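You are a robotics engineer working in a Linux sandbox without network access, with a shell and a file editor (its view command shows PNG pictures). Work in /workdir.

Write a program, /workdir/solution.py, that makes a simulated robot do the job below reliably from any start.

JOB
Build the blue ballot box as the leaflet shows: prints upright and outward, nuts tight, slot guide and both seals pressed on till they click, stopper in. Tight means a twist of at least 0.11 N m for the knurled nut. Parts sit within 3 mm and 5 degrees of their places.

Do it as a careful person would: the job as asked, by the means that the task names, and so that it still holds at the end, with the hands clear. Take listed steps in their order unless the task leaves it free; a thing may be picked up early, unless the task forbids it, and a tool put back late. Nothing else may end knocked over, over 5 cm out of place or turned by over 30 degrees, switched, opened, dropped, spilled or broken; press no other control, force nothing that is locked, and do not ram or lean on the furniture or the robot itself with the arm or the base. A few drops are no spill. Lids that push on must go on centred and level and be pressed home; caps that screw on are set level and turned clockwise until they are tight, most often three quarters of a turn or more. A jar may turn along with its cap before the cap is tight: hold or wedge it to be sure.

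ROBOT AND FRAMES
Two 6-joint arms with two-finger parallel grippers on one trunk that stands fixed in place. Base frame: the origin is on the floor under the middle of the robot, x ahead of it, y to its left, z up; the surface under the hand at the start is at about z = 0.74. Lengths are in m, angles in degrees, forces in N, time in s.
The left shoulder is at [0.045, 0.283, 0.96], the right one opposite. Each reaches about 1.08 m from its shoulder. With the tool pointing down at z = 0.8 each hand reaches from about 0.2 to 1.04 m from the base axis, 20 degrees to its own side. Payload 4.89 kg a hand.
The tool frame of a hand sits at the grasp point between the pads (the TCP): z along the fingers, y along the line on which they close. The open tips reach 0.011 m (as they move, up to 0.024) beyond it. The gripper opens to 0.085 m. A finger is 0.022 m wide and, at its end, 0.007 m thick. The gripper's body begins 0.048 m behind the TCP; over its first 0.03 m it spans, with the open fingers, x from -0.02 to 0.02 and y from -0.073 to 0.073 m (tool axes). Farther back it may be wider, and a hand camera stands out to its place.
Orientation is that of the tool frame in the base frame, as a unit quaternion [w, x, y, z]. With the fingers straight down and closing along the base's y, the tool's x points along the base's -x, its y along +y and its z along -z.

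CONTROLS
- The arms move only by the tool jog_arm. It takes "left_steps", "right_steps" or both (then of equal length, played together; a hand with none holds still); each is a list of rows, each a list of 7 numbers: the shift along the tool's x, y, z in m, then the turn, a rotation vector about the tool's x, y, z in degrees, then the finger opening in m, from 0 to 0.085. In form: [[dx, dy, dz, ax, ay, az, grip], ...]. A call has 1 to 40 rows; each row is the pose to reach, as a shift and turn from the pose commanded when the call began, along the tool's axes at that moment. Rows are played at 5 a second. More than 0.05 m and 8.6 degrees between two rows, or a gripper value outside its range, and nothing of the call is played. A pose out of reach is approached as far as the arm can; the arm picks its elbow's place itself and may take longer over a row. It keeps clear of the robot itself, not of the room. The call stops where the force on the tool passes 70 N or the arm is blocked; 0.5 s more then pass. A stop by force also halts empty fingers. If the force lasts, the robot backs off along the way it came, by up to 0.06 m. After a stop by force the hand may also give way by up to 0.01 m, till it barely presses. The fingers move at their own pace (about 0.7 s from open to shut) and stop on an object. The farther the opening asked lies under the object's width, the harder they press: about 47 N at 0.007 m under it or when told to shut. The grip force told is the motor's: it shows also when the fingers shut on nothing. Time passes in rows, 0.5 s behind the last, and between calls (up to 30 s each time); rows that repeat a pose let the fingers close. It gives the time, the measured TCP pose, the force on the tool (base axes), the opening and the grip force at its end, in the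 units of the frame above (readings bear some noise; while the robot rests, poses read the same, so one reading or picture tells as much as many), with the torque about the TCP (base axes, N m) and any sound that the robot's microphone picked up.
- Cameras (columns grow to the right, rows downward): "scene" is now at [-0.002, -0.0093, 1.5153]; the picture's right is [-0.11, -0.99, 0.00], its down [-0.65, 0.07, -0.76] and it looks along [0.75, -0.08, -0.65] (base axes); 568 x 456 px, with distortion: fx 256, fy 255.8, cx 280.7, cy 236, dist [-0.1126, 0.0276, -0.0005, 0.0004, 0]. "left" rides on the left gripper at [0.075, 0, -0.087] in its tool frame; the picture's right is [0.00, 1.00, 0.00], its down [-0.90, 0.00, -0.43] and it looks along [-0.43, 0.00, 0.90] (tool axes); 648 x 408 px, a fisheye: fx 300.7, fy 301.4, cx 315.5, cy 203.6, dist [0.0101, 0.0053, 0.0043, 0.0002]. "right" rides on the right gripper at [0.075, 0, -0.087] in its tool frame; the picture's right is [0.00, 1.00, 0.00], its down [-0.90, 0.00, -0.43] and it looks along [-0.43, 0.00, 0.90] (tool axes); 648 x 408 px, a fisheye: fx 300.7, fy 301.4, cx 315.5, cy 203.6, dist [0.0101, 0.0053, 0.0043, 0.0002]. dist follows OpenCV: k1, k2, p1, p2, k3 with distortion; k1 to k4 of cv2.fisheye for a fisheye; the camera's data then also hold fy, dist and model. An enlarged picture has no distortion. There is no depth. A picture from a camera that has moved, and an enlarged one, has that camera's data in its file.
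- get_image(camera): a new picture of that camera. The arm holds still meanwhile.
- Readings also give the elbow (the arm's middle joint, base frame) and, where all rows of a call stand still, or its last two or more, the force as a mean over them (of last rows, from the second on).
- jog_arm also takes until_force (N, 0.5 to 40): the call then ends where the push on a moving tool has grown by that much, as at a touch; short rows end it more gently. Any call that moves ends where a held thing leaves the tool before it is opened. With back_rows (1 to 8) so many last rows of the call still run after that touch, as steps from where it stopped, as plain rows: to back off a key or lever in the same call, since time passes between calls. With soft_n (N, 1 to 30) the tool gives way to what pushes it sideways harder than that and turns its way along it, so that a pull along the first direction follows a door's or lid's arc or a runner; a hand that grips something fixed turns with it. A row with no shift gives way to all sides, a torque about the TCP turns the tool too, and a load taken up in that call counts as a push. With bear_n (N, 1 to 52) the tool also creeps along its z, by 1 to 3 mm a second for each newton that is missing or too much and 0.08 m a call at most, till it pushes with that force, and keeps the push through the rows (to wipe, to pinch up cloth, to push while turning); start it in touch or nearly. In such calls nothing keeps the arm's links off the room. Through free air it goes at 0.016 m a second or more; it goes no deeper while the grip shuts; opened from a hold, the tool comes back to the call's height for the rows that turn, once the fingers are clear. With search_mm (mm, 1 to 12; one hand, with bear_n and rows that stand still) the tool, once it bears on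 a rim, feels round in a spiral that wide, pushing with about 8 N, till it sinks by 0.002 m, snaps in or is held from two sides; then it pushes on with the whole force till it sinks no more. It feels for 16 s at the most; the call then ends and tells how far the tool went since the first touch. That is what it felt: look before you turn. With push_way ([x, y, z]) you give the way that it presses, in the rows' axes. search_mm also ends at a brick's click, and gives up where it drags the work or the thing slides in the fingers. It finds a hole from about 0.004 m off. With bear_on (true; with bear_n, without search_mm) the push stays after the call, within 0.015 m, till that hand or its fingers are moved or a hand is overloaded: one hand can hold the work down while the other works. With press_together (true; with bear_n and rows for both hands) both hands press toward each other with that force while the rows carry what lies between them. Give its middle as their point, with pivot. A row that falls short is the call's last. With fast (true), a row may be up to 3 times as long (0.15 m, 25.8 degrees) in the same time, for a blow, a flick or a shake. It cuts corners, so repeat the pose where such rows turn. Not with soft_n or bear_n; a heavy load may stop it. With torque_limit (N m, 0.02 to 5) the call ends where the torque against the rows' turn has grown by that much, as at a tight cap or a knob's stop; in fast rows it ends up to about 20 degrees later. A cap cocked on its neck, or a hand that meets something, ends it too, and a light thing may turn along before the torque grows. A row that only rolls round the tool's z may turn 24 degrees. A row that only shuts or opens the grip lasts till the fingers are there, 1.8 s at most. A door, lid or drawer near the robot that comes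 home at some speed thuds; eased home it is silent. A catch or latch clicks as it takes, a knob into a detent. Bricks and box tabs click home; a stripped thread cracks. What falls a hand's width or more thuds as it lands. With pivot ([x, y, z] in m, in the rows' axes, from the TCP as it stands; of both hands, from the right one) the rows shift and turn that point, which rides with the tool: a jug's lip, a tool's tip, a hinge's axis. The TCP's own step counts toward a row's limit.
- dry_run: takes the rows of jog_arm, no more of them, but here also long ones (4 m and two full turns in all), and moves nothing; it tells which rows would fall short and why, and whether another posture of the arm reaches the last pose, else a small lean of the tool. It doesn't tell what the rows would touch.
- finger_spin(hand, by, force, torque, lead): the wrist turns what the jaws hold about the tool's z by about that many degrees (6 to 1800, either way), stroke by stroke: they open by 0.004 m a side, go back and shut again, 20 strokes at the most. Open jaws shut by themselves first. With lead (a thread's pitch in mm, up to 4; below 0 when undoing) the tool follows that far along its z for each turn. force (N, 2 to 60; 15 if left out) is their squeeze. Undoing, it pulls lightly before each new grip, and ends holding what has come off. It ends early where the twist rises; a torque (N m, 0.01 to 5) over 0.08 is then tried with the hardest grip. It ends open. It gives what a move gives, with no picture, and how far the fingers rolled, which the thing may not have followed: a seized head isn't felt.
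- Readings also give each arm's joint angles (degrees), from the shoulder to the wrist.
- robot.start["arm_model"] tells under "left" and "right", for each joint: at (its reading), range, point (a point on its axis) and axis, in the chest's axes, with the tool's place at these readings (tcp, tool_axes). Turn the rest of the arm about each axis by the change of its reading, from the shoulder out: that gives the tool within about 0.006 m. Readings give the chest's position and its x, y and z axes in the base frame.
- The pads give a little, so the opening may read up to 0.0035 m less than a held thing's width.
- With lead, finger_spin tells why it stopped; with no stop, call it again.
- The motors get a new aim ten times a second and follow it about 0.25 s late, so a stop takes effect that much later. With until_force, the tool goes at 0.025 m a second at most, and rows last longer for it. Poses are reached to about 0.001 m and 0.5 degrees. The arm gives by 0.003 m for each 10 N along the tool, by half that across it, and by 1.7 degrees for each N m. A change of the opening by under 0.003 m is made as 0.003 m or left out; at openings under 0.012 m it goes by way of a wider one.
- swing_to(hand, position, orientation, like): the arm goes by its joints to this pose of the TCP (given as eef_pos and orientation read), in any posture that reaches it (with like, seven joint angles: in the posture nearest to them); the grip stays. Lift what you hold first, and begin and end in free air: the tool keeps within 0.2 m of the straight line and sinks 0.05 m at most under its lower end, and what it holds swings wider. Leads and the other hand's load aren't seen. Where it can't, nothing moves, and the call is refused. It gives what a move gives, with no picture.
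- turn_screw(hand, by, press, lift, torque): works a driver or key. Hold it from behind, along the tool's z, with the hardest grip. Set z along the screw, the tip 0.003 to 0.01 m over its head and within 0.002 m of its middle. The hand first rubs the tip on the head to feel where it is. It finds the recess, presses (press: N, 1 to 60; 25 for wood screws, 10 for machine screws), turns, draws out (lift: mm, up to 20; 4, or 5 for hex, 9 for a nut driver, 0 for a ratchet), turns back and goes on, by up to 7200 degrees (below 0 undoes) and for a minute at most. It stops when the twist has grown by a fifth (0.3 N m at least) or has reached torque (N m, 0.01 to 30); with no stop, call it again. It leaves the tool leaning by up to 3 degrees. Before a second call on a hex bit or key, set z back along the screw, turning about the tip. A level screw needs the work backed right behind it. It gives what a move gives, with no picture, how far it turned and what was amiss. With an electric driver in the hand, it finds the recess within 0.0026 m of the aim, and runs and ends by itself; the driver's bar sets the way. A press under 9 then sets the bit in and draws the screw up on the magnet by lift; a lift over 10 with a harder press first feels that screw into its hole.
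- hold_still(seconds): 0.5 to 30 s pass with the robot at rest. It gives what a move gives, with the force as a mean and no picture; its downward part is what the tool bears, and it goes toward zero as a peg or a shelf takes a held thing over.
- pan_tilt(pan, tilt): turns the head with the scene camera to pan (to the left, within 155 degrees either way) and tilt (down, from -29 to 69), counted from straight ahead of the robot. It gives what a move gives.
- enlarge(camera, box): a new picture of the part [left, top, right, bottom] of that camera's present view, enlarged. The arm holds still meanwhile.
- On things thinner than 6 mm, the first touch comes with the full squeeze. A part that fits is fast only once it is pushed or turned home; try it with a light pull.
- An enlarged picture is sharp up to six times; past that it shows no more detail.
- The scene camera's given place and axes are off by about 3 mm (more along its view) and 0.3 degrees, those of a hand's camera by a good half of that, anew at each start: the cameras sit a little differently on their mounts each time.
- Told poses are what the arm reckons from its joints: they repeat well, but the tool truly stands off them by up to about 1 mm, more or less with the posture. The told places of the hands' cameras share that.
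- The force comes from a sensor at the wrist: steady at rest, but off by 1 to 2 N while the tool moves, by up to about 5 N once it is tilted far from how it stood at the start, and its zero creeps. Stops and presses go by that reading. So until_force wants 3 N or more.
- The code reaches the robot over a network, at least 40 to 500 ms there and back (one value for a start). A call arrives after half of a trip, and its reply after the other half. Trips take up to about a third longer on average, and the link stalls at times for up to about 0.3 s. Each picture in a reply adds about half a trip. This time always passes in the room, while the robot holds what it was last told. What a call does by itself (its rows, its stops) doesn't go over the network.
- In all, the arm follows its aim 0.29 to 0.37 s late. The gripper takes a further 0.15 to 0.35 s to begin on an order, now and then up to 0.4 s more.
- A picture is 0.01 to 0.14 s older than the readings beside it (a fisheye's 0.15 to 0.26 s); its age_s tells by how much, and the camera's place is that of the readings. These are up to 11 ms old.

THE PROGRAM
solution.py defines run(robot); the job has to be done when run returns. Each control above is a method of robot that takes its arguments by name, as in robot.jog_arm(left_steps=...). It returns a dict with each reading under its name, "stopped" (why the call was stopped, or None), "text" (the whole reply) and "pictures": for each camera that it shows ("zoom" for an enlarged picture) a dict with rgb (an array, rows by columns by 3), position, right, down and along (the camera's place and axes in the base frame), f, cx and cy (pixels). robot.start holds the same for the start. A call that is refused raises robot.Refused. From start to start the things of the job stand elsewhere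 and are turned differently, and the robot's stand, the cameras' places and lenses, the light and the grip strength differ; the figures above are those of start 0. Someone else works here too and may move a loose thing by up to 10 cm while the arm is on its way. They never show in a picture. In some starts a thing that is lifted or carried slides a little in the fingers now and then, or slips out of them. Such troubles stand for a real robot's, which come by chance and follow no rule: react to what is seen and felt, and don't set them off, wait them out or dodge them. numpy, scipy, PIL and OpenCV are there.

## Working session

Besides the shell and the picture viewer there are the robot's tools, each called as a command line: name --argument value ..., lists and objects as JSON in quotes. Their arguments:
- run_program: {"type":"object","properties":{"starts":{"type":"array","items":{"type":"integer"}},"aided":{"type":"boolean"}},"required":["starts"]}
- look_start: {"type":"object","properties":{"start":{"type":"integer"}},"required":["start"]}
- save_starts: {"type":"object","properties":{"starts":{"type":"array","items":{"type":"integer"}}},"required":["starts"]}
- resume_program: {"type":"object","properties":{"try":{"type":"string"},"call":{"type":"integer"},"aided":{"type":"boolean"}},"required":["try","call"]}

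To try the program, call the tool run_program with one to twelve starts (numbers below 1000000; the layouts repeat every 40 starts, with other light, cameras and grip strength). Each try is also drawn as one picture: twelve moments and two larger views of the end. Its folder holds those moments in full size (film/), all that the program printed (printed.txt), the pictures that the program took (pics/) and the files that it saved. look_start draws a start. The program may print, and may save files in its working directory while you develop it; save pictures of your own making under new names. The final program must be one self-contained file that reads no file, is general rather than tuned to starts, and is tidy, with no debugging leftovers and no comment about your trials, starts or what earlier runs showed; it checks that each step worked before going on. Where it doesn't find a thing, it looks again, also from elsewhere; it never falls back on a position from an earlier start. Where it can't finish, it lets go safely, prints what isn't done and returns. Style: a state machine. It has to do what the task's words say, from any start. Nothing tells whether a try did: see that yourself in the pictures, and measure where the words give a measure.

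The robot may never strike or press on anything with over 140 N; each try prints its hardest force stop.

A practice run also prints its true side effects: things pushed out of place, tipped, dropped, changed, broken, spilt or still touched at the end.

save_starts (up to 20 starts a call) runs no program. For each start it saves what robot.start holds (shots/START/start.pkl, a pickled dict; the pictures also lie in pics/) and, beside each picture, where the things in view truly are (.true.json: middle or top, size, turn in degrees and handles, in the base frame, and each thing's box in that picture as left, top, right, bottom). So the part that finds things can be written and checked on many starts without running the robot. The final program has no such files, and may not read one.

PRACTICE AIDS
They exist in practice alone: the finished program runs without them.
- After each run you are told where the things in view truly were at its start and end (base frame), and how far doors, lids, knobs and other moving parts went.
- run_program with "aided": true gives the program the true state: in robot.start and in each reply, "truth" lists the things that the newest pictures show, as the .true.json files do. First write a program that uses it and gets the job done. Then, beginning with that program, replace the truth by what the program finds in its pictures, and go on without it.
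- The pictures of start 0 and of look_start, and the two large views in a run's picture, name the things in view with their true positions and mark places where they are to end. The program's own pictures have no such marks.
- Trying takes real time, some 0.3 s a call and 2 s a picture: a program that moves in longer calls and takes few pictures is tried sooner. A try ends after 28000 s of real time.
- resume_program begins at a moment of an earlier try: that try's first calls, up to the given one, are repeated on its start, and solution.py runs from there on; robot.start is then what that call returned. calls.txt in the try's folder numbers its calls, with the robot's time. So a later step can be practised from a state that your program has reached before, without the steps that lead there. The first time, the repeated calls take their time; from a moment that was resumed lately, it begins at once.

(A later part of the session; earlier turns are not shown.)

```bash
cd /workdir && cat dev/p9_job.py dev/p5_arm.py; cat dev/resume.sh
```

```text
# ---------------------------------------------------------------- the job

State = enum.Enum("State", "SURVEY MAKE_ROOM POSTS PANELS RACK TOP NUTS SEALS GUIDE STOPPER CHECK RECOVER GIVE_UP END")
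FITTING = {State.POSTS: (["post"], State.PANELS), State.PANELS: (PANELS, State.TOP), State.TOP: (["top"], State.NUTS),
           State.NUTS: (["nut"], State.SEALS), State.SEALS: (["seal"], State.GUIDE),
           State.GUIDE: (["guide"], State.STOPPER), State.STOPPER: (["stopper"], State.CHECK)}
PATIENCE, MOST_STEPS = 8, 150


class Job:
    """The state machine: each state does one piece of work and gives the next state."""

    def __init__(self, robot):
        self.robot = robot
        self.builder = Builder(robot)
        self.bench = self.builder.bench
        self.seats = box_seats()
        self.state = self.interrupted = State.SURVEY
        self.trouble, self.setbacks = None, 0

    def run(self):
        for count in itertools.count():
            if self.state is State.END:
                break
            self.state = self.step() if count < MOST_STEPS else self.give_up()

    def step(self):
        """Does the present state's work; whatever goes wrong in it leads to RECOVER, and in the end to GIVE_UP."""
        handlers = {State.SURVEY: self.survey, State.MAKE_ROOM: self.make_room, State.RACK: self.draw_rack,
                    State.CHECK: self.check, State.RECOVER: self.recover, State.GIVE_UP: self.give_up}
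        try:
            return handlers.get(self.state, self.fit_next)()
        except Exception as trouble:
            print(f"{self.state.name}: {trouble}")
            if self.state is not State.RECOVER:
                self.interrupted = self.state
            self.trouble, self.setbacks = trouble, self.setbacks + 1
            return State.GIVE_UP if self.setbacks >= PATIENCE or isinstance(trouble, Hopeless) else State.RECOVER

    def survey(self):
        views = self.builder.scan(SPOTS)
        self.bench.edge = table_edge(views)
        self.builder.left.table = self.builder.right.table = TABLE_TOP.boxes(at(self.bench.edge, 0, TABLE))
        self.bench.survey(views)
        for kind in ("base", "top", "rack"):
            self.builder.search(kind)
        for thing in small_parts(self.bench):
            if lean_of(thing.pose) > ASKEW:
                self.builder.look_again(thing)
        return State.MAKE_ROOM

    def make_room(self):
        """Clears small parts away and slides the base to where the right hand reaches all of it."""
        arm, base = self.builder.right, self.bench.one("base")
        goal = base_place(self.bench, arm, self.seats)
        avoid = np.vstack([swept(BASE, base.pose, goal), FINISHED.boxes(goal)])
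        if arm.load:
            self.builder.put_away(arm, avoid)
        elif thing := in_the_way(self.bench, arm, goal):
            self.builder.put_aside(thing, avoid)
        elif goal is not base.pose:
            self.builder.slide(arm, base, goal)
        else:
            self.setbacks = 0
            return State.POSTS
        return State.MAKE_ROOM

    def draw_rack(self):
        """Draws the rack a little nearer, by an empty slot, where its other panels are out of reach."""
        left, rack = self.builder.left, self.bench.one("rack")
        if any(panel.fitted for panel in self.bench.all("window")) and not left.load and not self.builder.right.load:
            goal = rack_place(self.bench, left)
            if goal is not rack.pose:
                self.builder.slide(left, rack, goal)
        return State.PANELS

    def fit_next(self):
        kinds, following = FITTING[self.state]
        seat = next((seat for seat in self.seats if seat.kind in kinds and not seat.done), None)
        if not seat:
            return following
        if not seat.part:
            self.builder.right.heard.clear()
            self.builder.fit(seat)
        if seat.kind == "nut":
            self.builder.screw_down(seat)
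        elif seat.kind in ("seal", "guide", "stopper"):
            self.builder.press_home(seat)
        seat.done, self.setbacks = True, 0
        return State.RACK if self.state is State.PANELS else self.state

    def check(self):
        """Takes a last look at the finished box, and takes the hands away."""
        arm = self.builder.right
        self.builder.look_over(self.bench.one("top"))
        for seat in self.seats:
            if seat.kind in ("seal", "stopper"):
                self.builder.confirm(arm, seat.part)
        self.builder.park(arm)
        self.builder.park(self.builder.left)
        print("The ballot box is built.")
        return State.END

    def recover(self):
        """Draws the hands back, sets down what is better taken anew, and finds again what was missed."""
        missed = getattr(self.trouble, "missed", None)
        right, left = self.builder.right, self.builder.left
        for arm in sorted((left, right), key=lambda arm: bool(arm.load)):
            self.builder.draw_back(arm)
            if arm is left and not left.load:
                self.builder.park(left)
        for arm in (right, left):
            if (load := arm.load) and load.kind not in PANELS:
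                if arm is left or load is missed or load.kind == "top" or self.setbacks > 2 or lean_of(load.pose) > 45:
                    self.builder.put_away(arm, FINISHED.boxes(self.bench.one("base").pose), blind=load is missed)
        if self.setbacks % 2 == 0 and not right.load and not left.load:
            for base in self.bench.all("base"):
                self.builder.follow(base)
        if missed in self.bench.things and missed not in (right.load, left.load):
            self.builder.find_again(missed)
        for seat in self.seats:
            if seat.part and seat.part not in self.bench.things:
                seat.part, seat.done = None, False
        return {State.CHECK: State.POSTS, State.PANELS: State.RACK}.get(self.interrupted, self.interrupted)

    def give_up(self):
        """Sets down what the hands hold, takes them away and tells what is left to do."""
        for arm in (self.builder.right, self.builder.left):
            for action in (self.builder.draw_back, self.builder.put_away, self.builder.park):
                try:
                    action(arm)
                except Exception as trouble:
                    print(trouble)
        left = collections.Counter(seat.kind for seat in self.seats if not seat.done)
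        print("Not done:", ", ".join(f"{count} x {kind}" for kind, count in left.items()) or "the last check")
        return State.END


def run(robot):
    Job(robot).run()


# ---------------------------------------------------------------- the arms

UPPER_ARM, FOREARM, WRIST_LINK, WRIST_SIDE, HAND_LONG = 0.425, 0.392, 0.1, 0.134, 0.242
WIDE, BERTH = 0.085, 0.035
WRIST = Shape([block(38, 38, (-290, -190))])
TABLE_TOP = Shape([block((-2, 1000), 1500, (-300, 0))])


class Trouble(Exception):
    """A step didn't work out; missed is the thing that wasn't where it should be, if any."""

    def __init__(self, text, missed=None):
        super().__init__(text)
        self.missed = missed


class Hopeless(Trouble):
    """A trouble that no further try would mend."""


def rod_box(a, b, radius):
    along = unit(b - a)
    flat = unit(np.cross(UP, along))
    return np.concatenate([(a + b) / 2, [norm(b - a) / 2 + radius, radius, radius], along, flat, np.cross(along, flat)])


class Arm:
    """One arm with its gripper and camera."""

    def __init__(self, robot, name):
        self.robot, self.name = robot, name
        start = robot.start
        self.side = 1 if name == "left" else -1
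        self.shoulder = np.add(start["chest position"], start["arm_model"][name]["point"][0])
        self.lens = start["pictures"][name]
        self.load, self.hold = None, None
        self.heard, self.table = [], TABLE_TOP.boxes(at(MAP_CORNER[0], 0, TABLE))
        self.read(start)
        self.aim = self.pose
        self.mount = inv(self.pose) @ camera_of(self.lens)
        self.mount_error, self.trust = np.eye(4), 0.0
        self.grip = WIDE

    def read(self, reply):
        w, x, y, z = reply[self.name + "_orientation"]
        self.pose = at(*reply[self.name + "_eef_pos"])
        self.pose[:3, :3] = Rotation.from_quat([x, y, z, w]).as_matrix()
        self.gap = reply[self.name + "_finger_gap"]
        self.heard += [line for line in reply.get("text", "").splitlines() if line.startswith("heard")]
        if self.load:
            self.load.pose = self.pose @ self.hold
        return reply

    def wrist(self, position, z):
        """The wrist's centre, the way of the link that leads to it, and the arm plane's normal."""
        centre = position - HAND_LONG * z
        x, y = (centre - self.shoulder)[:2]
        heading = np.arctan2(y, x) + self.side * np.arcsin(min(1.0, WRIST_SIDE / np.hypot(x, y)))
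        normal = np.array([-np.sin(heading), np.cos(heading), 0.0])
        return centre, unit(np.cross(z, normal)), normal

    def twist(self, T):
        """The angle of the last joint at that pose."""
        link = self.wrist(T[:3, 3], T[:3, 2])[1]
        return np.degrees(np.arctan2(-link @ T[:3, 1], -link @ T[:3, 0]))

    def tool(self, position, z, twist):
        link = self.wrist(position, z)[1]
        T = at(*position)
        T[:3, :3] = np.stack([-link, np.cross(link, z), z], 1)
        return T @ rz(-twist)

    def slack(self, T):
        """How much farther the arm could stretch at that pose."""
        centre, link, normal = self.wrist(T[:3, 3], T[:3, 2])
        return UPPER_ARM + FOREARM - norm(np.cross(centre - WRIST_LINK * link - self.shoulder, normal))

    def links(self, T):
        """Boxes round the upper arm, the forearm and the wrist at that pose."""
        centre, link, normal = self.wrist(T[:3, 3], T[:3, 2])
        knee = centre - WRIST_LINK * link
        inward = -self.side * WRIST_SIDE * normal
        end = knee - inward
        span = min(norm(end - self.shoulder), UPPER_ARM + FOREARM)
        way = unit(end - self.shoulder)
        along = (UPPER_ARM ** 2 - FOREARM ** 2 + span ** 2) / (2 * span)
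        elbow = self.shoulder + along * way + np.sqrt(max(0.0, UPPER_ARM ** 2 - along ** 2)) * np.cross(way, normal)
        return np.array([rod_box(self.shoulder + inward, elbow + inward, 0.055), rod_box(elbow, end, 0.045),
                         rod_box(end, knee, 0.05), rod_box(knee, centre, 0.05)])

    def body(self, T, gap):
        """Boxes round the arm's end, the hand and what it holds at that pose."""
        load = [self.load.shape.boxes(T @ self.hold)] if self.load else []
        return np.vstack([self.links(T), hand_shape(gap).boxes(T)] + load)

    def strain(self, poses, gap, obstacles):
        """How awkward these poses are for the hand; infinite where it can't take them."""
        slack = min(self.slack(T) for T in poses)
        twist = max(abs(self.twist(T)) for T in poses) if slack > 4 * MM else np.inf
        if twist > 172:
            return np.inf
        hand = [hand_shape(gap).boxes(T) for T in poses]
        fingers = np.vstack([boxes[:4] for boxes in hand])
        rest = np.vstack([boxes[4:] for boxes in hand] + [self.links(T) for T in poses])
        cost = twist / 400 + max(0, 1 - slack / 0.025)
        for boxes, least, ample in ((fingers, MM, 8 * MM), (rest, 5 * MM, 14 * MM)):
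            room = clearance(boxes, obstacles)
            if room < least or clearance(boxes, self.table) < least:
                return np.inf
            cost += 2 * max(0, 1 - room / ample)
        return cost

    def space(self, T, berth=BERTH):
        """Boxes that the other arm has to keep out of while this one is at that pose."""
        wrist = np.vstack([self.links(T), WRIST.boxes(T)])
        wrist[:, 3:6] += berth
        return np.vstack([wrist, self.body(T, self.gap)])

    def within_reach(self, T):
        """The pose, drawn toward the shoulder as far as the reach asks."""
        while self.slack(T) < 3 * MM:
            T = at(*unit((self.shoulder - T[:3, 3]) * [1, 1, 0]) * 4 * MM) @ T
        return T

    def line(self, a, b, step=0.04):
        """Poses from a to b along a straight line, with the last joint turning within its range."""
        ta, tb = self.twist(a), self.twist(b)
        for count in itertools.count(int(max(apart(a, b) / step, angle_between(a, b) / 8)) + 1):
            poses = [self.tool(a[:3, 3] + s * (b - a)[:3, 3], unit(a[:3, 2] + s * (b - a)[:3, 2]), ta + s * (tb - ta))
                     for s in np.arange(1, count + 1) / count]
            if count > 80 or max(map(angle_between, [a] + poses, poses)) < 8:
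                return poses

    def play(self, poses, **options):
        """Moves through these poses; gives the last reply."""
        for first in range(0, len(poses), 20):
            batch = poses[first:first + 20]
            steps = [inv(self.aim) @ T for T in batch]
            rows = [[*map(float, T[:3, 3]), *map(float, rotvec_of(T)), float(self.grip)] for T in steps]
            reply = self.read(self.robot.jog_arm(**{self.name + "_steps": rows}, **options))
            if "hand out of reach" in reply["text"]:
                self.aim = self.pose
                raise Trouble(f"the {self.name} hand can't get there")
            self.aim = self.pose if reply["stopped"] else batch[-1]
            if reply["stopped"]:
                break
        return reply

    def route(self, goal, obstacles):
        """The stops of a free way to the goal, or None: straight, or up, over and down, backing out of tight places."""
        gap, obstacles = self.gap if self.load else max(self.gap, self.grip), np.vstack([obstacles, self.table])

        def room(T):
            return clearance(self.body(T, gap), obstacles)

        def free(a, b, margin):
            return all(room(self.within_reach(T)) > margin for T in self.line(a, b, 0.025))

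        def way_up(T, height, margin):
            for out in (T, self.within_reach(T @ at(z=-0.06))):
                up, least = self.within_reach(at(z=max(0.0, height - out[2, 3])) @ out), min(room(T), 8 * MM) - 4 * MM
                if room(up) > margin and free(T, out, least) and free(out, up, least):
                    yield out, up

        if room(goal) < -2 * MM:
            return None
        if free(self.aim, goal, 12 * MM):
            return [goal]
        levels = [(height, 20 * MM) for height in np.arange(min(self.aim[2, 3], goal[2, 3]), 1.2, 0.02)]
        for height, margin in levels + [(1.05, 3 * MM), (0.9, 3 * MM)]:
            for (out, a), (into, b) in itertools.product(way_up(self.aim, height, margin), way_up(goal, height, margin)):
                if free(a, b, margin):
                    return [out, a, b, into, goal]
        return None

    def travel(self, stops):
        path, last = [], self.aim
        for stop in stops:
            if apart(last, stop) > MM or angle_between(last, stop) > 0.5:
                path += [self.within_reach(T) for T in self.line(last, stop)] + [stop]
            last = stop
        self.arrive(path + [last])

    def shift(self, goal, step=0.02):
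        """A short straight move in free air."""
        self.arrive(self.line(self.aim, goal, step) + [goal] * 2)

    def arrive(self, path):
        stopped = self.play(path)["stopped"]
        if not stopped and apart(self.pose, self.aim) > 2.5 * MM:
            self.aim = self.pose
            stopped = self.play(self.line(self.aim, path[-1]) + path[-1:])["stopped"]
        self.check_load()
        if stopped or apart(self.pose, path[-1]) > 6 * MM:
            raise Trouble(f"the {self.name} hand was held up on its way")

    def fingers(self, grip):
        self.grip = grip
        self.play([self.aim] * 2)

    def grips(self, width):
        """Whether the fingers have stopped on something of about that width."""
        return max(0.5 * width, width - 4 * MM) < self.gap < width + 3 * MM

    def clicked(self):
        """Whether a catch was heard to take, and not to let go since."""
        sounds = [word for line in self.heard for word in line.replace(",", " ").split() if word in ("snap", "click", "pop")]
        return bool(sounds) and sounds[-1] != "pop"

    def check_load(self):
        if self.load and not self.grips(self.load.width):
            lost, self.load = self.load, None
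            lost.haunts = [haunt for haunt in lost.haunts if norm((haunt[0] - lost.pose)[:2, 3]) < 0.1]
            raise Trouble(f"the {lost.kind} has left the fingers", lost)

    def sink(self, depths, force):
        """Goes straight down by these depths till it meets that force; tells if it did."""
        met = self.play([at(z=-depth) @ self.aim for depth in depths], until_force=force)["stopped"]
        self.check_load()
        return bool(met)

    def drag(self, poses, force):
        """Moves through the places of these poses while the fingertips press down with that force."""
        for first in range(1, len(poses), 6):
            stops = [self.aim] + [at(z=(self.aim - T)[2, 3]) @ T for T in poses[first:first + 6]]
            path = [self.aim] * 3 + [T for a, b in zip(stops, stops[1:]) for T in self.line(a, b, 0.007)]
            stopped, self.aim = self.play(path, bear_n=force)["stopped"], self.pose
            if stopped:
                break

    def roll(self, angle, sinking=0.0, **options):
        """Turns the hand about its own axis; tells if it was stopped."""
        steps = np.linspace(0, 1, int(abs(angle) / 23) + 2)
        return bool(self.play([self.aim @ at(z=sinking * s) @ rz(angle * s) for s in steps], **options)["stopped"])

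    def view(self, points, margin=12):
        """An enlarged picture of the region where these points lie."""
        local = apply(inv(self.pose @ self.mount), points)
        angle = np.arctan2(norm(local[:, :2]), local[:, 2])
        uv = unit(local[:, :2]) * angle[:, None] * self.lens["f"] + [self.lens["cx"], self.lens["cy"]]
        size = np.array(self.lens["rgb"].shape[1::-1])
        low, high = np.clip(uv.min(0) - margin, 0, size), np.clip(uv.max(0) + margin, 0, size)
        half = np.clip((high - low).max() / 2, 54, size.min() / 2)
        middle = np.clip((low + high) / 2, half, size - half)
        box = [int(v) for v in (*(middle - half), *(middle + half))]
        picture = self.robot.enlarge(camera=self.name, box=box)["pictures"]["zoom"]
        view = View(picture, self.pose @ self.mount_error @ inv(self.pose) @ camera_of(picture))
        view.screens = [(hand_shape(self.gap), self.pose)]
        return view

    def sighting(self, point, distance, yaw, tilt):
        """The pose from which the camera has that point just above its fingers."""
        T = pointing(yaw, tilt)
        return at(*(point - apply(T @ self.mount @ rx(9), [0, 0, distance]))) @ T

    def calibrate(self):
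        """Finds how the camera truly sits from where the open fingers show."""
        pads = Shape([], [apply(inv(self.mount), line) for line in pad_outlines(self.gap)])
        camera = self.pose @ self.mount
        view = self.view(apply(camera, pads.points))
        view.screens = []
        seen, share = locate([view], pads, camera, [2 * MM, 2 * MM, 3.5 * MM, 0.15, 0.15, 0.15], tries=8)
        if share > self.trust:
            self.mount_error, self.trust = self.mount @ inv(seen) @ self.pose @ self.mount_error, share
#!/bin/sh
# usage: resume.sh run call [STOP_STATE] -> builds solution.py with that checkpoint
cd /workdir; dev/build.sh dev/debug.py
python3 - "$1" "$2" "$3" >> solution.py <<'P'
import sys,glob,pickle,base64
C=pickle.load(open(glob.glob('runs/%s*/cp.pkl'%sys.argv[1])[0],'rb'))
print("RESUME = '%s'"%base64.b64encode(C[int(sys.argv[2])]).decode()); print("STOP_AT = %r"%(sys.argv[3] or None))
P
```

```bash
cd /workdir && cat dev/p4_find.py; cat dev/lf.py; cat dev/debug.py
```

```text
# ---------------------------------------------------------------- finding things

MAP_CORNER, MAP_SIZE = np.array([0.54, -0.85]), (580, 1250)
TINTS = {"blue": ((-2.0, 0.45), (-0.1, 3.0)), "yellow": ((-0.15, -4.0), (0.35, -0.52)),
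         "red": ((0.42, -0.35), (3.0, 0.6)), "wood": ((0.1, -0.52), (0.42, -0.12)),
         "teal": ((-0.8, 0.0), (-0.13, 0.42)), "pale": ((-0.1, -0.06), (0.1, 0.25)),
         "table": ((-0.08, -0.08), (0.08, 0.08))}
RESTING = np.array([2 * MM, 2 * MM, 0.4 * MM, 0.15, 0.15, 1.5])
RACK_SLOTS = [at(0, y * MM, 8 * MM) for y in (-54, -18, 18, 54)]
RACK_PANELS = ["window", "window", "printed", "printed"]
SHAPES = {"base": BASE, "post": POST, "window": WINDOW, "printed": PRINTED, "top": TOP, "nut": NUT, "seal": SEAL,
          "guide": GUIDE, "stopper": STOPPER, "holder": HOLDER, "rack": RACK, "stand": STAND}


def from_above(view, image, height):
    """The image as a map of the level that high over the table, at 1 mm a pixel."""
    middle = view.on_level(view.centre, TABLE + height)
    square = middle + 0.05 * np.array([(i, j, 0) for i, j in SIGNS])
    cells = (square[:, :2] - MAP_CORNER) / MM
    warp = cv2.getPerspectiveTransform(np.float32(view.project(square)), np.float32(cells))
    return cv2.warpPerspective(np.float32(image), warp, MAP_SIZE)


def tinted(view, name):
    """Where the picture has that tint against the table's, and where it is bright enough to tell."""
    logs = np.log(view.smooth + 2)
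    ratios, light = logs[..., ::2] - logs[..., 1:2], view.smooth.max(2)
    plain = (norm(ratios - [0.11, -0.18]) < 0.15) & (light > 60)
    if not plain.any():
        return plain, plain
    ratios -= np.median(ratios[plain], 0)
    clear = light > (0.42 if name == "red" else 0.3) * np.median(light[plain])
    return clear & (ratios > TINTS[name][0]).all(2) & (ratios < TINTS[name][1]).all(2), clear


def table_edge(views):
    """How far ahead the table begins."""
    votes = sum(from_above(view, np.dstack([tinted(view, "table")[0], view.rgb[..., 0] >= 0]), 0.0) for view in views)
    plain, seen = votes.sum(0).T
    return MAP_CORNER[0] + np.argmax(plain > 0.5 * seen + 1) * MM


def patches(views, name, height, lengths, widths):
    """Table poses, x along their length, of the patches that have that tint and size (mm)."""
    votes = sum(from_above(view, np.dstack(tinted(view, name)), height) for view in views)
    mask = cv2.morphologyEx(np.uint8(votes[..., 0] > 0.4 * votes[..., 1] + 0.05), cv2.MORPH_OPEN, np.ones((3, 3)))
    poses = []
    for contour in cv2.findContours(mask, cv2.RETR_EXTERNAL, cv2.CHAIN_APPROX_SIMPLE)[0]:
        middle, size, angle = cv2.minAreaRect(contour)
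        if lengths[0] < max(size) < lengths[1] and widths[0] < min(size) < widths[1]:
            poses.append(at(*(MAP_CORNER + np.multiply(middle, MM)), TABLE) @ rz(angle + 90 * (size[1] > size[0])))
    return poses


def bores(views, height, screens):
    """Places of small dark holes with a brighter ring all round, that high over the table and not part of a screen."""
    ring, places = cv2.circle(np.zeros((11, 11), np.uint8), (5, 5), 5, 1), []
    for view in views:
        grey = from_above(view, view.smooth.mean(2), height)
        darkness = (cv2.erode(grey, ring) - cv2.blur(grey, (3, 3))) / (cv2.dilate(grey, ring) + 20)
        for cell in np.argwhere((darkness > 0.22) & (darkness == cv2.dilate(darkness, np.ones((15, 15))))):
            place = at(*(MAP_CORNER + cell[::-1] * MM), TABLE)
            hole = apply(place, [[0, 0, height], [0, 0, height - 12 * MM]])
            if not hidden(hole, view.eye, screens).any() and all(apart(place, other) > 2 * MM for other in places):
                places.append(place)
    return places


def facing(views, shape, pose, count=2):
    """The views that show most of the shape, the best first."""
    def merit(view):
        uv = view.project(apply(pose, shape.corners))
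        return view.inside(uv, 10).mean() - 0.3 * norm(uv.mean(0) - view.centre) / view.size[0]
    ranked = sorted(views, key=merit, reverse=True)[:count]
    return ranked[:1] + [view for view in ranked[1:] if merit(view) > 0.6]


def overlap(view, shape, pose, tint):
    """How well the shape's silhouette agrees with the patch of that tint round it, from 0 to 1."""
    drawn = view.silhouette(shape.solids, pose)
    near = cv2.distanceTransform(1 - drawn, cv2.DIST_L2, 3) < 0.012 / view.pixel(pose[:3, 3])
    patch = tinted(view, tint)[0] & near
    return (patch & drawn).sum() / max(1, (patch | drawn).sum())


def best_fit(views, shape, guesses, screens=(), tint=None):
    """The best of the fits from these pairs of pose and spread, with its share."""
    def merit(fit):
        return fit[1] + (3 * overlap(facing(views, shape, fit[0])[0], shape, fit[0], tint) if tint else 0)
    return max((locate(facing(views, shape, pose), shape, pose, spread, screens) for pose, spread in guesses), key=merit)


def stopper_guesses(T):
    """It may stand on the table or in its stand, or lie on either side."""
    standing = [(T @ at(z=z * MM), RESTING * [1, 1, 1.5, 6, 10, 1]) for z in (1, 7)]
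    lying = [(T @ at(z=9 * MM) @ rx(s * 90) @ at(z=-14 * MM), RESTING * [1, 0.4, 5, 20, 10, 0.1]) for s in (-1, 1)]
    return standing + lying


def candidates(kind, views, screens):
    """For each place where such a thing may be, the poses and spreads worth fitting."""
    if kind in ("base", "top"):
        return [[(T @ rz(turn), RESTING) for turn in (0, 180)[:1 + (kind == "top")]]
                for T in patches(views, "blue", 8 * MM, (190, 250), (140, 195))]
    if kind == "guide":
        return [[(T, RESTING)] for T in patches(views, "yellow", 16 * MM, (90, 130), (15, 45))]
    if kind == "stopper":
        return [stopper_guesses(T) for T in patches(views, "red", 16 * MM, (75, 125), (8, 45))]
    if kind == "seal":
        return [[(T, RESTING)] for T in patches(views, "red", 12 * MM, (10, 30), (9, 24))]
    if kind == "stand":
        return [[(T, RESTING * [2, 2, 1, 1, 1, 2])] for T in patches(views, "wood", 10 * MM, (95, 140), (22, 58))]
    if kind == "nut":
        return [[(T, RESTING * [0.5, 0.5, 1, 1, 1, 0.01])] for T in bores(views, 14 * MM, screens)]
    if kind == "post":
        return [[(T @ at(z=10 * MM), RESTING * [0.5, 0.5, 1, 2, 2, 15])] for T in bores(views, 120 * MM, screens)]
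    wide = RESTING * [8, 8, 1, 1, 1, 5]
    by_foot = [[(T @ rz(turn) @ at(y=y * MM), wide) for turn in range(0, 360, 90) for y in (0, 40)]
               for T in patches(views, "wood", 8 * MM, (135, 215), (60, 215))]
    by_windows = [[(T @ rz(turn) @ at(y=36 * MM), wide) for turn in (0, 180)]
                  for view in views for T in patches([view], "teal", 70 * MM, (90, 170), (25, 140))]
    return by_foot + by_windows


FULL_RACK = Shape(RACK.solids + [SHAPES[kind].moved(slot).solids[0] for slot, kind in zip(RACK_SLOTS, RACK_PANELS)])


def find(kind, views, screens, edge):
    """The poses of all such things in the views, each with the share of its edges seen, the best first."""
    shape = FULL_RACK if kind == "rack" else SHAPES[kind]
    places = [guesses for guesses in candidates(kind, views, screens) if guesses[0][0][0, 3] > edge + 6 * MM]
    tint = "red" if kind == "stopper" else None
    fits = sorted((best_fit(views, shape, guesses, screens, tint) for guesses in places), key=lambda fit: -fit[1])
    return [fit for k, fit in enumerate(fits) if all(apart(fit[0], other[0]) > 12 * MM for other in fits[:k])]


# ---------------------------------------------------------------- finding what has fallen

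ROUND = ("nut", "seal")
PANELS = ("window", "printed")
LOOKS = {**SHAPES, "nut": KNURLED}
TINT_OF = {"seal": "red", "stopper": "red", "guide": "yellow"}
FACES = {"window": ("teal", 0.45), "printed": ("pale", 0.7)}
LEANING = [rx(90), rx(70), rx(45), rx(15), rx(90) @ rz(90) @ rx(-20)]
ATTITUDES = {"post": [ry(0), ry(90), ry(82)], "nut": [ry(0), ry(59), ry(90), ry(180)], "seal": [ry(0), ry(90), ry(180)],
             "guide": [rx(0), rx(47), rx(90), rx(180), ry(90)], "stopper": [rx(0), rx(61), rx(102), rx(180)],
             "top": [rx(0), rx(20), rx(45)], "window": LEANING, "printed": LEANING}


def resting(shape, attitude):
    """The pose in which the shape rests in that attitude, with its middle over the origin."""
    return at(*-apply(attitude, shape.middle)[:2], -apply(attitude, shape.points)[:, 2].min()) @ attitude


def spread_of(kind, pose, shift, rise, turn, tilt):
    """A spread along and about a thing's axes, from those in the level and out of it (mm and degrees)."""
    steep = np.abs(pose[2, :3])
    flat = np.sqrt(np.maximum(0, 1 - steep ** 2))
    turns = np.hypot(steep * turn, flat * tilt) * [1, 1, 0.001 if kind in ROUND else 1]
    return np.concatenate([np.hypot(flat * shift, steep * rise) * MM, turns])


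def sweep(views, kind, ground, count):
    """The likeliest poses of such a thing, in each attitude at each of the best few places, and their pitch in pixels."""
    shape, view = LOOKS[kind], views[0]
    size = norm(shape.high - shape.low)
    pitch = np.clip(size / 25, 2 * MM, 7 * MM)
    middle = view.on_level(view.size / 2, TABLE)
    line = np.arange(-0.22, 0.22, pitch)
    places = ground(kind, middle[:2] + np.stack(np.meshgrid(line, line), -1).reshape(-1, 2))
    pixel = view.pixel(middle)
    window = (int(size / pixel),) * 2
    bends = cv2.blur(norm(view.edge_field(1)), window) - norm(cv2.blur(view.edge_field(1), window))
    places = places[np.all([each.inside(each.project(places)) for each in views], 0)]
    places = places[bends[tuple(np.int32(view.project(places))[:, ::-1].T)] > 0.7 * pixel / size]
    if not len(places):
        return [], pitch / pixel
    shifts = np.zeros((len(places) + 1, 4, 4))
    shifts[:, :3, 3] = places = np.insert(places, (len(places) + 1) // 2, places.mean(0), 0)
    tables = []
    for attitude in ATTITUDES[kind]:
        plumb = abs(attitude[2, 2]) > 0.99
        period = 1 if plumb and kind in ROUND else 180 if plumb else 360
        poses = [rz(yaw) @ resting(shape, attitude) for yaw in np.arange(0, period, np.degrees(2 * pitch / size))]
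        scores = [sum(rank(each, shape, T + shifts, (), pitch / pixel / 2, 70) for each in views) for T in poses]
        tables.append((poses, np.array(scores)))
    best, guesses = np.max([scores.max(0) for _, scores in tables], 0), []
    while len(guesses) < count * len(tables) and best.max() > 0:
        near = norm(places - places[best.argmax()]) < max(0.012, size / 5)
        for poses, scores in tables:
            turn, place = np.unravel_index(np.where(near, scores, -9).argmax(), scores.shape)
            guesses.append(at(*places[place]) @ poses[turn])
        best[near] = 0
    return guesses, pitch / pixel


def evidence(view, kind, pose):
    """How well the edges bear out such a thing there, weighed by the share of the edges near by that it accounts for.

    A lying post counts for less, since any straight edge looks a little like one; a panel's face has to have its tint.
    """
    shape, pixel = LOOKS[kind], view.pixel(pose[:3, 3])
    length = 5 * len(outline(view, shape, pose, ())[0]) * pixel / norm(shape.high - shape.low)
    away = cv2.distanceTransform(1 - view.silhouette(shape.solids, pose), cv2.DIST_L2, 3)
    edges = norm(view.edge_field(1)) ** 2
    own = edges[away < 2 + MM / pixel].sum() / (edges[away < 8 * MM / pixel].sum() + 1)
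    weight = 1 / 3 if kind == "post" and abs(pose[2, 2]) < 0.9 else 1.0
    if kind in FACES:
        (tint, enough), face = FACES[kind], (away == 0) * view.heeded
        weight = min(1.0, (tinted(view, tint)[0] * face).sum() / (face.sum() + 1) / enough) ** 3
    return weight * own ** 2 * length * (rank(view, shape, pose[None], (), 0.35 * MM / pixel)[0] - 0.15)


def in_slot(kind, views, slots, screens):
    """The pose of a panel that stands about as in one of these poses, or None."""
    shape, spread = SHAPES[kind], [4 * MM, 0.8 * MM, 0.5 * MM, 2.0, 0.2, 0.8]
    fits = [locate(views[k:] + views[:k], shape, pose, spread, screens, 1) for pose in slots for k in range(len(views))]
    pose, share = max(fits, key=lambda fit: fit[1], default=(None, 0.0))
    return pose if share > 0.58 else None


def fallen(kind, views, ground, hints):
    """The pose of such a thing, however it lies, and the evidence for it; hints are poses to try besides."""
    shape = SHAPES[kind]

    def weighed(pose, spread, reach, weight):
        pose, share = refine(views, shape, pose, spread, (), reach)
        return pose, weight * share * np.mean([evidence(view, kind, pose) for view in views])

    def fit(pose, reach):
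        loose = spread_of(kind, pose, 5, 5 if len(views) > 1 else 2, 8, 8)
        propped = anneal(views, LOOKS[kind], pose, loose, 0.3 * reach)
        return max(weighed(pose, spread_of(kind, pose, 3, 0.4, 8, 0.15), reach, 1.0),
                   weighed(propped, loose, 0.3 * reach, 0.85), key=lambda fit: fit[1])

    guesses, pitch = sweep(views, kind, ground, 4 if len(views) == 1 else 1)
    guesses += [locate(views, shape, T, spread_of(kind, T, 2, 1.5, 10, 1), (), 2)[0] for T in hints]
    best = max((fit(pose, 1.2 * pitch) for pose in guesses), key=lambda fit: fit[1], default=None)
    if best is None:
        return None, 0.0
    turns = (rz(0), rz(180)) if kind == "top" else (rx(0), rx(180), ry(180))
    twins = [best[0] @ at(*shape.middle) @ turn @ at(*-shape.middle) for turn in turns]
    return max([best] + [fit(pose, 0.6 * pitch) for pose in twins], key=lambda fit: fit[1])
# usage: lf.py RUN:view[:k] ... -> /tmp/m.png ; draws the find_fallen results on their views
exec(open('/workdir/dev/lv.py').read())
def fcase(run, i, k=0):
    L = log_of(run); f = L[i]['fallen'][k]; views = []
    for j, scr in zip(f['views'], f['screens']):
        v = view_of(L[j]); v.screens = [(hand_at(g), T) for g, T in scr if g is not None]; views.append(v)
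    b = Bench(); b.edge = f['edge']
    for kind, T in f['things']: b.add(kind, T)
    return f, views, b
if __name__ == '__main__' and sys.argv[0].endswith('lf.py'):
    ims, lab = [], []
    for a in sys.argv[1:]:
        run, i, *k = a.split(':'); f, views, b = fcase(run, int(i), int(k[0]) if k else 0)
        for j, v in zip(f['views'], views):
            ims.append(overlay(v, SHAPES[f['kind']], [f['pose']], [], size=400)); lab.append('%s v%d %.2f' % (run[-3:], j, f['weight']))
    tile(ims, min(4, len(ims)), labels=lab)


# ---- development only
import pickle, time, zlib, base64, traceback
np.set_printoptions(precision=4, suppress=True, linewidth=200)
LOG, TRACE, SPY, T0 = [], [], [], time.time()
def note(*a): TRACE.append('%4d %6.1f ' % (SPY[0].n, SPY[0].clock) + ' '.join(map(str, a)))
def say(*a): note(*a); print(TRACE[-1], flush=True)
def show(T): return '%.4f %.4f %.4f yaw %.2f lean %.2f' % (*T[:3, 3], yaw_of(T), lean_of(T))
def diff(A, B): return '%s %s' % (np.round((A - B)[:3, 3] * 1000, 1), np.round(rotvec_of(A @ inv(B)), 1))
def name_of(shape): return next((k for k, s in SHAPES.items() if s is shape), 'other')
class Spy:
    def __init__(s, robot): s.r, s.n, s.Refused, s.start, s.texts, s.clock = robot, 0, robot.Refused, robot.start, [], 0.0
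    def __getattr__(s, name):
        def call(**k):
            r = getattr(s.r, name)(**k); s.n += 1; s.last = r; s.clock = r.get('clock', s.clock)
            s.texts.append('%d %s %s\n%s\n' % (s.n, name, {a: (len(b), np.round(b[-1], 4).tolist()) if a.endswith('steps') else b for a, b in k.items()}, r['text']))
            odd = [l for l in r['text'].splitlines() if l.startswith(('heard', 'stopped'))]
            h = 'left' if 'left_steps' in k else 'right'
            if odd: note('     !', h, '; '.join(o.replace('stopped in ', '').replace('the force on the tool changed by as much as was asked', 'touch').split(';')[0] for o in odd)[:110], np.round(r[h + '_contact_force'], 1), 'z %.4f' % r[h + '_eef_pos'][2], 'gap', r[h + '_finger_gap'])
            return r
        return call
_view = Arm.view
def _logged(self, points, *a, **k):
    v = _view(self, points, *a, **k); v.index = len(LOG)
    LOG.append(dict(n=SPY[0].n, hand=self.name, tool=self.pose.copy(), gap=self.gap, camera=v.camera.copy(), fix=self.mount_error.copy(), fits=[],
                    f=v.f, cx=v.centre[0], cy=v.centre[1], jpg=cv2.imencode('.png', v.rgb.astype(np.uint8))[1]))
    return v
Arm.view = _logged
_fit_near = fit_near
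def fit_near(view, shape, pose, spreads, screens):
    shares = []
    global locate
    _locate = locate
    def locate(*a, **k):
        r = _locate(*a, **k); shares.append(r); return r
    try: seen = _fit_near(view, shape, pose, spreads, screens)
    finally: locate = _locate
    LOG[view.index]['fits'].append(dict(solids=[s.points for s in shape.solids], sharp=[s.sharp for s in shape.solids], lines=shape.lines, prior=pose, spreads=spreads, fits=shares, seen=seen, camera=view.camera.copy(),
                                        screens=[(name_of(s), T) for s, T in screens]))
    note('   see v%d' % view.index, name_of(shape), [round(s, 2) for _, s in shares], diff(seen, pose) if seen is not None else 'NONE')
    return seen
def traced(cls, name, before=None, after=None):
    f = getattr(cls, name)
    def g(s, *a, **k):
        if before: note(' ', name, before(s, *a, **k))
        r = f(s, *a, **k)
        if after: note(' ', name, '->', after(s, r, *a, **k))
        return r
    setattr(cls, name, g)
traced(Builder, 'stand_by', lambda s, arm, t, g: '%s %s at %s tilt %d spare %d' % (arm.name, t.kind, show(t.pose), lean_of(t.pose @ g.pose @ DOWN), g.spare * 1000))
traced(Builder, 'pinch', None, lambda s, r, arm, t, g: 'gap %.4f' % arm.gap)
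traced(Builder, 'tow', lambda s, t: show(t.pose))
traced(Builder, 'present', None, lambda s, r: '%.4f %s' % (r, show(s.left.load.pose)))
traced(Builder, 'slide', lambda s, arm, t, goal: '%s %s' % (t.kind, diff(goal, t.pose)), lambda s, r, arm, t, goal: diff(t.pose, goal))
traced(Builder, 'set_down', lambda s, arm, pose, *a, **k: show(pose))
traced(Builder, 'settle', None, lambda s, r, arm, pose: diff(arm.load.pose, pose))
traced(Builder, 'insert', None, lambda s, r, arm, seat, pose: diff(arm.load.pose, pose))
traced(Builder, 'screw_down', None, lambda s, r, seat: show(seat.part.pose))
traced(Builder, 'press_home', lambda s, seat: s.right.heard, lambda s, r, seat: s.right.heard)
traced(Crew, 'search', lambda s, kind: kind)
traced(Crew, 'hunt', lambda s, kind, near, *a: '%s %s' % (kind, near), lambda s, r, *a: show(r.pose))
traced(Crew, 'inspect', lambda s, kind, pose, *a: '%s %s' % (kind, show(pose)), lambda s, r, *a: r and show(r.pose))
traced(Builder, 'put_aside', lambda s, t, avoid: '%s %s' % (t.kind, show(t.pose)))
_find_fallen = Bench.find_fallen
def _logged_fallen(s, kind, views, hints=(), mirages=()):
    t0 = time.process_time(); pose, w = _find_fallen(s, kind, views, hints, mirages)
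    note('   fallen', kind, ['v%d' % v.index for v in views], 'hints %d' % len(hints), '%.2f' % w, pose is not None and show(pose), 'cpu %.1f' % (time.process_time() - t0))
    LOG[views[0].index].setdefault('fallen', []).append(dict(kind=kind, views=[v.index for v in views], hints=list(hints), mirages=list(mirages), pose=pose, weight=w, edge=s.edge, things=[(t.kind, t.pose.copy()) for t in s.things],
        screens=[[(next((k for k in range(90) if hand_at(k) is sh), None), T) for sh, T in v.screens] for v in views]))
    return pose, w
Bench.find_fallen = _logged_fallen
traced(Crew, 'find_again', lambda s, t: t.kind)
traced(Arm, 'calibrate', None, lambda s, r: '%s %.2f %s' % (s.name, s.trust, diff(s.mount_error, np.eye(4))))
traced(Bench, 'survey', None, lambda s, r, views: 'edge %.3f missing %s\n' % (s.edge, s.missing()) + '\n'.join('      %s %s' % (t.kind, show(t.pose)) for t in s.things))
def checkpoint(job, spy):
    b = job.bench; T = b.things; ix = lambda t: T.index(t) if t in T else None
    S = dict(n=spy.n, bench=dict(b.__dict__, things=None), things=[dict(t.__dict__, shape=None, carrier=ix(t.carrier), haunts=[(p, ix(c)) for p, c in t.haunts]) for t in T],
             arms=[dict(a.__dict__, robot=None, load=ix(a.load), lens=dict(a.lens, rgb=np.zeros(a.lens['rgb'].shape, np.uint8))) for a in (job.builder.right, job.builder.left)],
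             seats=[dict(s.__dict__, part=ix(s.part)) for s in job.seats], state=job.state.name, interrupted=job.interrupted.name,
             trouble=(str(job.trouble), ix(getattr(job.trouble, 'missed', None))))
    return zlib.compress(pickle.dumps(S))
def restore(job, blob, spy):
    S = pickle.loads(zlib.decompress(base64.b64decode(blob))); b = job.bench; b.__dict__.update(S['bench'], things=[]); spy.n = S['n']
    th = lambda i: None if i is None else b.things[i]
    for d in S['things']:
        t = b.add(d['kind'], d['pose']); t.__dict__.update(d, shape=t.shape)
    for t in b.things: t.carrier, t.haunts = th(t.carrier), [(p, th(c)) for p, c in t.haunts]
    for a, d in zip((job.builder.right, job.builder.left), S['arms']): a.__dict__.update(d, robot=spy, load=th(d['load']))
    job.builder.left.table = job.builder.right.table = TABLE_TOP.boxes(at(b.edge, 0, TABLE))
    for s, d in zip(job.seats, S['seats']): s.__dict__.update({k: v for k, v in d.items() if k in ('done', 'strokes')}, part=th(d['part']))
    job.state, job.interrupted, job.trouble = State[S['state']], State[S['interrupted']], Trouble(S['trouble'][0], th(S['trouble'][1]))
RESUME, STOP_AT = None, None
def run(robot):
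    spy = Spy(robot); SPY[:] = [spy]; CP = {}
    if RESUME:
        class Stub: start = dict(robot.start, arm_model={h: dict(point=[[0, 0, 0]]) for h in ('left', 'right')}, pictures={h: dict(position=[0, 0, 0], right=[1, 0, 0], down=[0, 1, 0], along=[0, 0, 1]) for h in ('left', 'right')}, **{'chest position': [0, 0, 0]})
        for h in ('left', 'right'): Stub.start.update({h + '_orientation': [1, 0, 0, 0], h + '_eef_pos': [0, 0, 0], h + '_finger_gap': 0, h + '_contact_force': [0, 0, 0]})
        spy.start = Stub.start
    job = Job(spy)
    if RESUME: restore(job, RESUME, spy)
    try:
        last = None
        while job.state is not State.END and job.state.name != STOP_AT:
            CP[spy.n] = checkpoint(job, spy)
            note('==', job.state.name, 'wall %d cpu %d' % (time.time() - T0, time.process_time()))
            before = job.trouble
            job.state = job.step()
            if job.trouble is not before: note('TROUBLE', job.trouble, '|', ' < '.join(f.name for f in traceback.extract_tb(job.trouble.__traceback__)[::-1] if f.name != 'g'))
        CP[spy.n] = checkpoint(job, spy)
        say('end wall %d cpu %d' % (time.time() - T0, time.process_time()))
    except Exception:
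        traceback.print_exc(); note(traceback.format_exc())
    finally:
        [pickle.dump(LOG[k:k + 30], open('log%02d.pkl' % (k // 30), 'wb')) for k in range(0, len(LOG), 30)]; pickle.dump(CP, open('cp.pkl', 'wb'))
        open('trace.txt', 'w').write('\n'.join(TRACE) + '\n'); open('texts.txt', 'w').write('\n'.join(spy.texts))
```

```bash
cd /workdir && grep -H "survey -> edge" runs/0[23]*_*/trace.txt | grep -v "missing \[\]" | sed 's/trace.txt://' | head -40; grep -H "survey -> edge" runs/0[23]*_*/trace.txt | wc -l; cat dev/fakeall.sh; sed -n 1,200p dev/fake.py
```

```text
runs/022_start39/  24   30.4   survey -> edge 0.592 missing ['rack']
runs/022_start39/  46   87.1   survey -> edge 0.592 missing ['rack']
runs/022_start39/  68  124.4   survey -> edge 0.592 missing ['rack']
runs/022_start39/  90  157.5   survey -> edge 0.592 missing ['rack']
runs/022_start39/ 112  191.6   survey -> edge 0.592 missing ['rack']
runs/022_start39/ 134  229.2   survey -> edge 0.592 missing ['rack']
runs/022_start39/ 156  262.4   survey -> edge 0.592 missing ['rack']
runs/022_start39/ 178  296.5   survey -> edge 0.592 missing ['rack']
runs/022_start39/ 200  333.9   survey -> edge 0.592 missing ['rack']
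runs/022_start39/ 222  366.9   survey -> edge 0.592 missing ['rack']
runs/022_start39/ 244  401.2   survey -> edge 0.592 missing ['rack']
runs/022_start39/ 266  438.6   survey -> edge 0.592 missing ['rack']
runs/022_start39/ 288  472.1   survey -> edge 0.593 missing ['rack']
runs/022_start39/ 310  506.2   survey -> edge 0.593 missing ['rack']
runs/022_start39/ 332  543.6   survey -> edge 0.593 missing ['rack']
runs/022_start39/ 354  576.5   survey -> edge 0.592 missing ['rack']
runs/022_start39/ 377  611.8   survey -> edge 0.592 missing ['rack']
runs/022_start39/ 400  650.4   survey -> edge 0.592 missing ['rack']
runs/023_start40/ 107  257.0   survey -> edge 0.641 missing ['post']
runs/023_start40/ 109  259.4   survey -> edge 0.641 missing ['post']
runs/023_start40/ 130  287.4   survey -> edge 0.641 missing ['post']
runs/023_start40/ 152  344.6   survey -> edge 0.641 missing ['post']
runs/023_start40/ 174  398.7   survey -> edge 0.641 missing ['post']
runs/023_start40/ 196  454.9   survey -> edge 0.641 missing ['post']
runs/023_start40/ 218  507.3   survey -> edge 0.641 missing ['post']
runs/023_start40/ 240  562.9   survey -> edge 0.641 missing ['post']
runs/023_start40/ 262  616.4   survey -> edge 0.641 missing ['post']
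runs/023_start40/ 284  672.1   survey -> edge 0.641 missing ['post']
runs/023_start40/ 306  724.6   survey -> edge 0.641 missing ['post']
runs/023_start40/ 328  780.0   survey -> edge 0.641 missing ['post']
runs/023_start55/  24   31.8   survey -> edge 0.591 missing ['guide']
runs/023_start55/  92  224.7   survey -> edge 0.591 missing ['guide']
runs/023_start55/ 495 1213.9   survey -> edge 0.591 missing ['guide']
runs/023_start69/ 110  269.1   survey -> edge 0.592 missing ['post']
runs/023_start69/ 112  274.0   survey -> edge 0.592 missing ['post']
runs/023_start69/ 134  308.2   survey -> edge 0.592 missing ['post']
runs/024_start86/  24   29.6   survey -> edge 0.592 missing ['nut']
runs/024_start86/ 404  989.0   survey -> edge 0.592 missing ['nut']
runs/024_start90/ 583 1387.0   survey -> edge 0.591 missing ['stopper']
runs/024_start90/ 585 1389.4   survey -> edge 0.591 missing ['stopper']
203
export OMP_NUM_THREADS=1; cd /workdir
(python3 dev/fake.py $(seq 0 2 39) > /tmp/fa.txt 2>&1 &  python3 dev/fake.py $(seq 1 2 39) > /tmp/fb.txt 2>&1; wait)
echo built $(cat /tmp/fa.txt /tmp/fb.txt | grep -c "is built"); cat /tmp/fa.txt /tmp/fb.txt | grep -v "is built" | grep -v "^[0-9]* t " | sort | uniq -c | sort -rn | head -8 | cut -c1-150
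cat /tmp/fa.txt /tmp/fb.txt | grep -A1 "Not done" | grep "^[0-9]* t " | cut -c1-120 | head -5
cat /tmp/fa.txt /tmp/fb.txt | grep "^[0-9]* t " | tr ' ' '\n' | grep -E "^[a-z]+[0-9]+x?$" | sort | uniq -c | tr -s ' \n' ' '
"""Offline check of planning: a kinematic robot, true poses instead of pictures."""
exec(open('/workdir/dev/layouts.py').read())
import re, traceback
class Fake:
    class Refused(Exception): pass
    def __init__(s, n):
        s.start = start_of(n); s.T = {}; s.g = dict(left=.085, right=.085); s.t = 0; s.calls = 0; s.arms = {}
        for h in ('left', 'right'): s.T[h] = Arm(s, h).pose
        s.floor = None; s.width = {}
    def reply(s, stopped=None, text=''):
        r = dict(stopped=stopped, text=text)
        for h in s.T:
            x, y, z, w = Rotation.from_matrix(s.T[h][:3, :3]).as_quat()
            r.update({h + '_orientation': [w, x, y, z], h + '_eef_pos': s.T[h][:3, 3], h + '_finger_gap': max(s.g[h], s.width.get(h, 0)), h + '_contact_force': [0, 0, 0]})
        return r
    def jog_arm(s, left_steps=None, right_steps=None, until_force=None, torque_limit=None, bear_n=None):
        h, rows = ('left', left_steps) if left_steps else ('right', right_steps); T0 = s.T[h]; a = s.arms[h]; s.calls += 1; s.t += 0.7
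        assert 1 <= len(rows) <= 40
        for r in rows:
            T = T0 @ nudge(r[:6]); d = inv(s.T[h]) @ T; rv = rotvec_of(d)
            assert norm(d[:3, 3]) <= 0.05 and (norm(rv) <= 8.6 or (norm(rv[:2]) < 0.01 and abs(rv[2]) <= 24)), (d[:3, 3], rv)
            s.t += max(0.2, norm(d[:3, 3]) / 0.025 if until_force else 0)
            if a.slack(T) < 0 or abs(a.twist(T)) > 175 or abs(a.twist(T) - a.twist(s.T[h])) > 60:
                print('   !! reach', h, round(a.slack(T), 4), round(a.twist(T)), T[:3, 3]); return s.reply(text='hand out of reach')
            if s.floor is not None and until_force and T[2, 3] < s.floor: return s.reply('force')
            if abs(r[6] - s.g[h]) > 0.002: s.t += 0.8
            s.T[h], s.g[h] = T, r[6]
            if r[6] > s.width.get(h, 0) + 0.003: s.width[h] = 0
        return s.reply('torque' if torque_limit and s.strokes() else None, 'heard: snap' if bear_n else '')
    def strokes(s):
        s.nut.pose = at(z=-0.00072) @ s.nut.pose; return s.nut.pose[2, 3] < 0.8645
    def finger_spin(s, **k): s.t += 18; return s.reply(text='rose to the torque')
class B(Builder):
    def view(s, arm, points):
        s.robot.t += 0.5; return collections.namedtuple('V', 'eye')((arm.pose @ arm.mount)[:3, 3])
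    def measure(s, arm, t): s.robot.t += 0.5; return t.pose
    def measure_load(s, *a): pass
    def inspect(s, kind, pose, hints=()):
        s.close_looks(apply(pose, SHAPES[kind].corners)); return s.bench.add(kind, pose)
    def rod_shift(s, *a): return np.eye(4)
    def close_on(s, arm, thing, grip):
        s.robot.width[arm.name] = 0; f = arm.fingers
        def fingers(g): s.robot.width[arm.name] = grip.width; f(g)
        arm.fingers = fingers; Builder.close_on(s, arm, thing, grip); del arm.fingers
        tilt = lean_of(arm.pose @ DOWN)
        if (abs(tilt - 40) > 1 or inv(arm.hold)[0, 3] > 0) and arm.name == 'left' if thing.kind in PANELS else tilt > 11: s.notes.append('%s%d%s' % (thing.kind, round(tilt), 'x' * int(thing.kind in PANELS and inv(arm.hold)[0, 3] > 0)))
    def insert(s, arm, seat, pose):
        s.robot.floor = (at(z=seat.rest - 0.0005) @ pose @ inv(arm.hold))[2, 3]; Builder.insert(s, arm, seat, pose); s.robot.floor = None
    def set_down(s, arm, pose, blind=False):
        s.notes.append('ASIDE:' + arm.load.kind); s.robot.floor = (pose @ inv(arm.hold))[2, 3]; Builder.set_down(s, arm, pose); s.robot.floor = None
    def screw_down(s, seat): s.robot.nut = seat.part; Builder.screw_down(s, seat)
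    def press_home(s, seat):
        s.robot.floor = seat.part.pose[2, 3] + seat.part.shape.high[2] + 0.024 - 0.002 * (seat.kind == 'stopper'); Builder.press_home(s, seat); s.robot.floor = None
    def slide(s, arm, t, goal):
        s.notes.append('SLIDE:%s(%d,%d,%d)' % (t.kind, *np.round((goal - t.pose)[:2, 3] * 1000), round(wrap(yaw_of(goal) - yaw_of(t.pose))))); Builder.slide(s, arm, t, goal)
fit_near = lambda *a: None
tick_height = lambda *a: 0.02
Arm.calibrate = lambda s: None
def trial(n):
    r = Fake(n); job = Job(r); b = job.builder = B(r); b.notes = []; r.arms = dict(left=b.left, right=b.right); t0 = time.process_time()
    b.scan(SPOTS); bench = job.bench = b.bench = bench_of(n); bench.edge = min(t.pose[0, 3] for t in bench.things) - 0.06
    bench.edge = float(np.clip(bench.one('holder').pose[0, 3] - 0.11, 0.55, 0.64))
    rng = np.random.default_rng(n); bench.fence()
    def scatter(kind, x, y):
        while True:
            P = at(bench.edge + rng.uniform(*x), rng.uniform(*y) + bench.one('base').pose[1, 3], TABLE) @ rz(rng.uniform(-100, -80))
            if clearance(SHAPES[kind].boxes(P), bench.boxes()) > 0.015: return bench.add(kind, P)
    if not bench.all('stand'): scatter('stand', (0.13, 0.19), (-0.44, -0.33))
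    while len(bench.all('nut')) < 4: scatter('nut', (0.04, 0.36), (-0.45, 0.1))
    job.state = State.MAKE_ROOM
    try: job.run()
    except Exception: traceback.print_exc()
    print(n, 't', int(r.t), 'calls', r.calls, 'cpu', int(time.process_time() - t0), *b.notes, flush=True)
if __name__ == '__main__':
    for n in map(int, sys.argv[1:]): trial(n)
```

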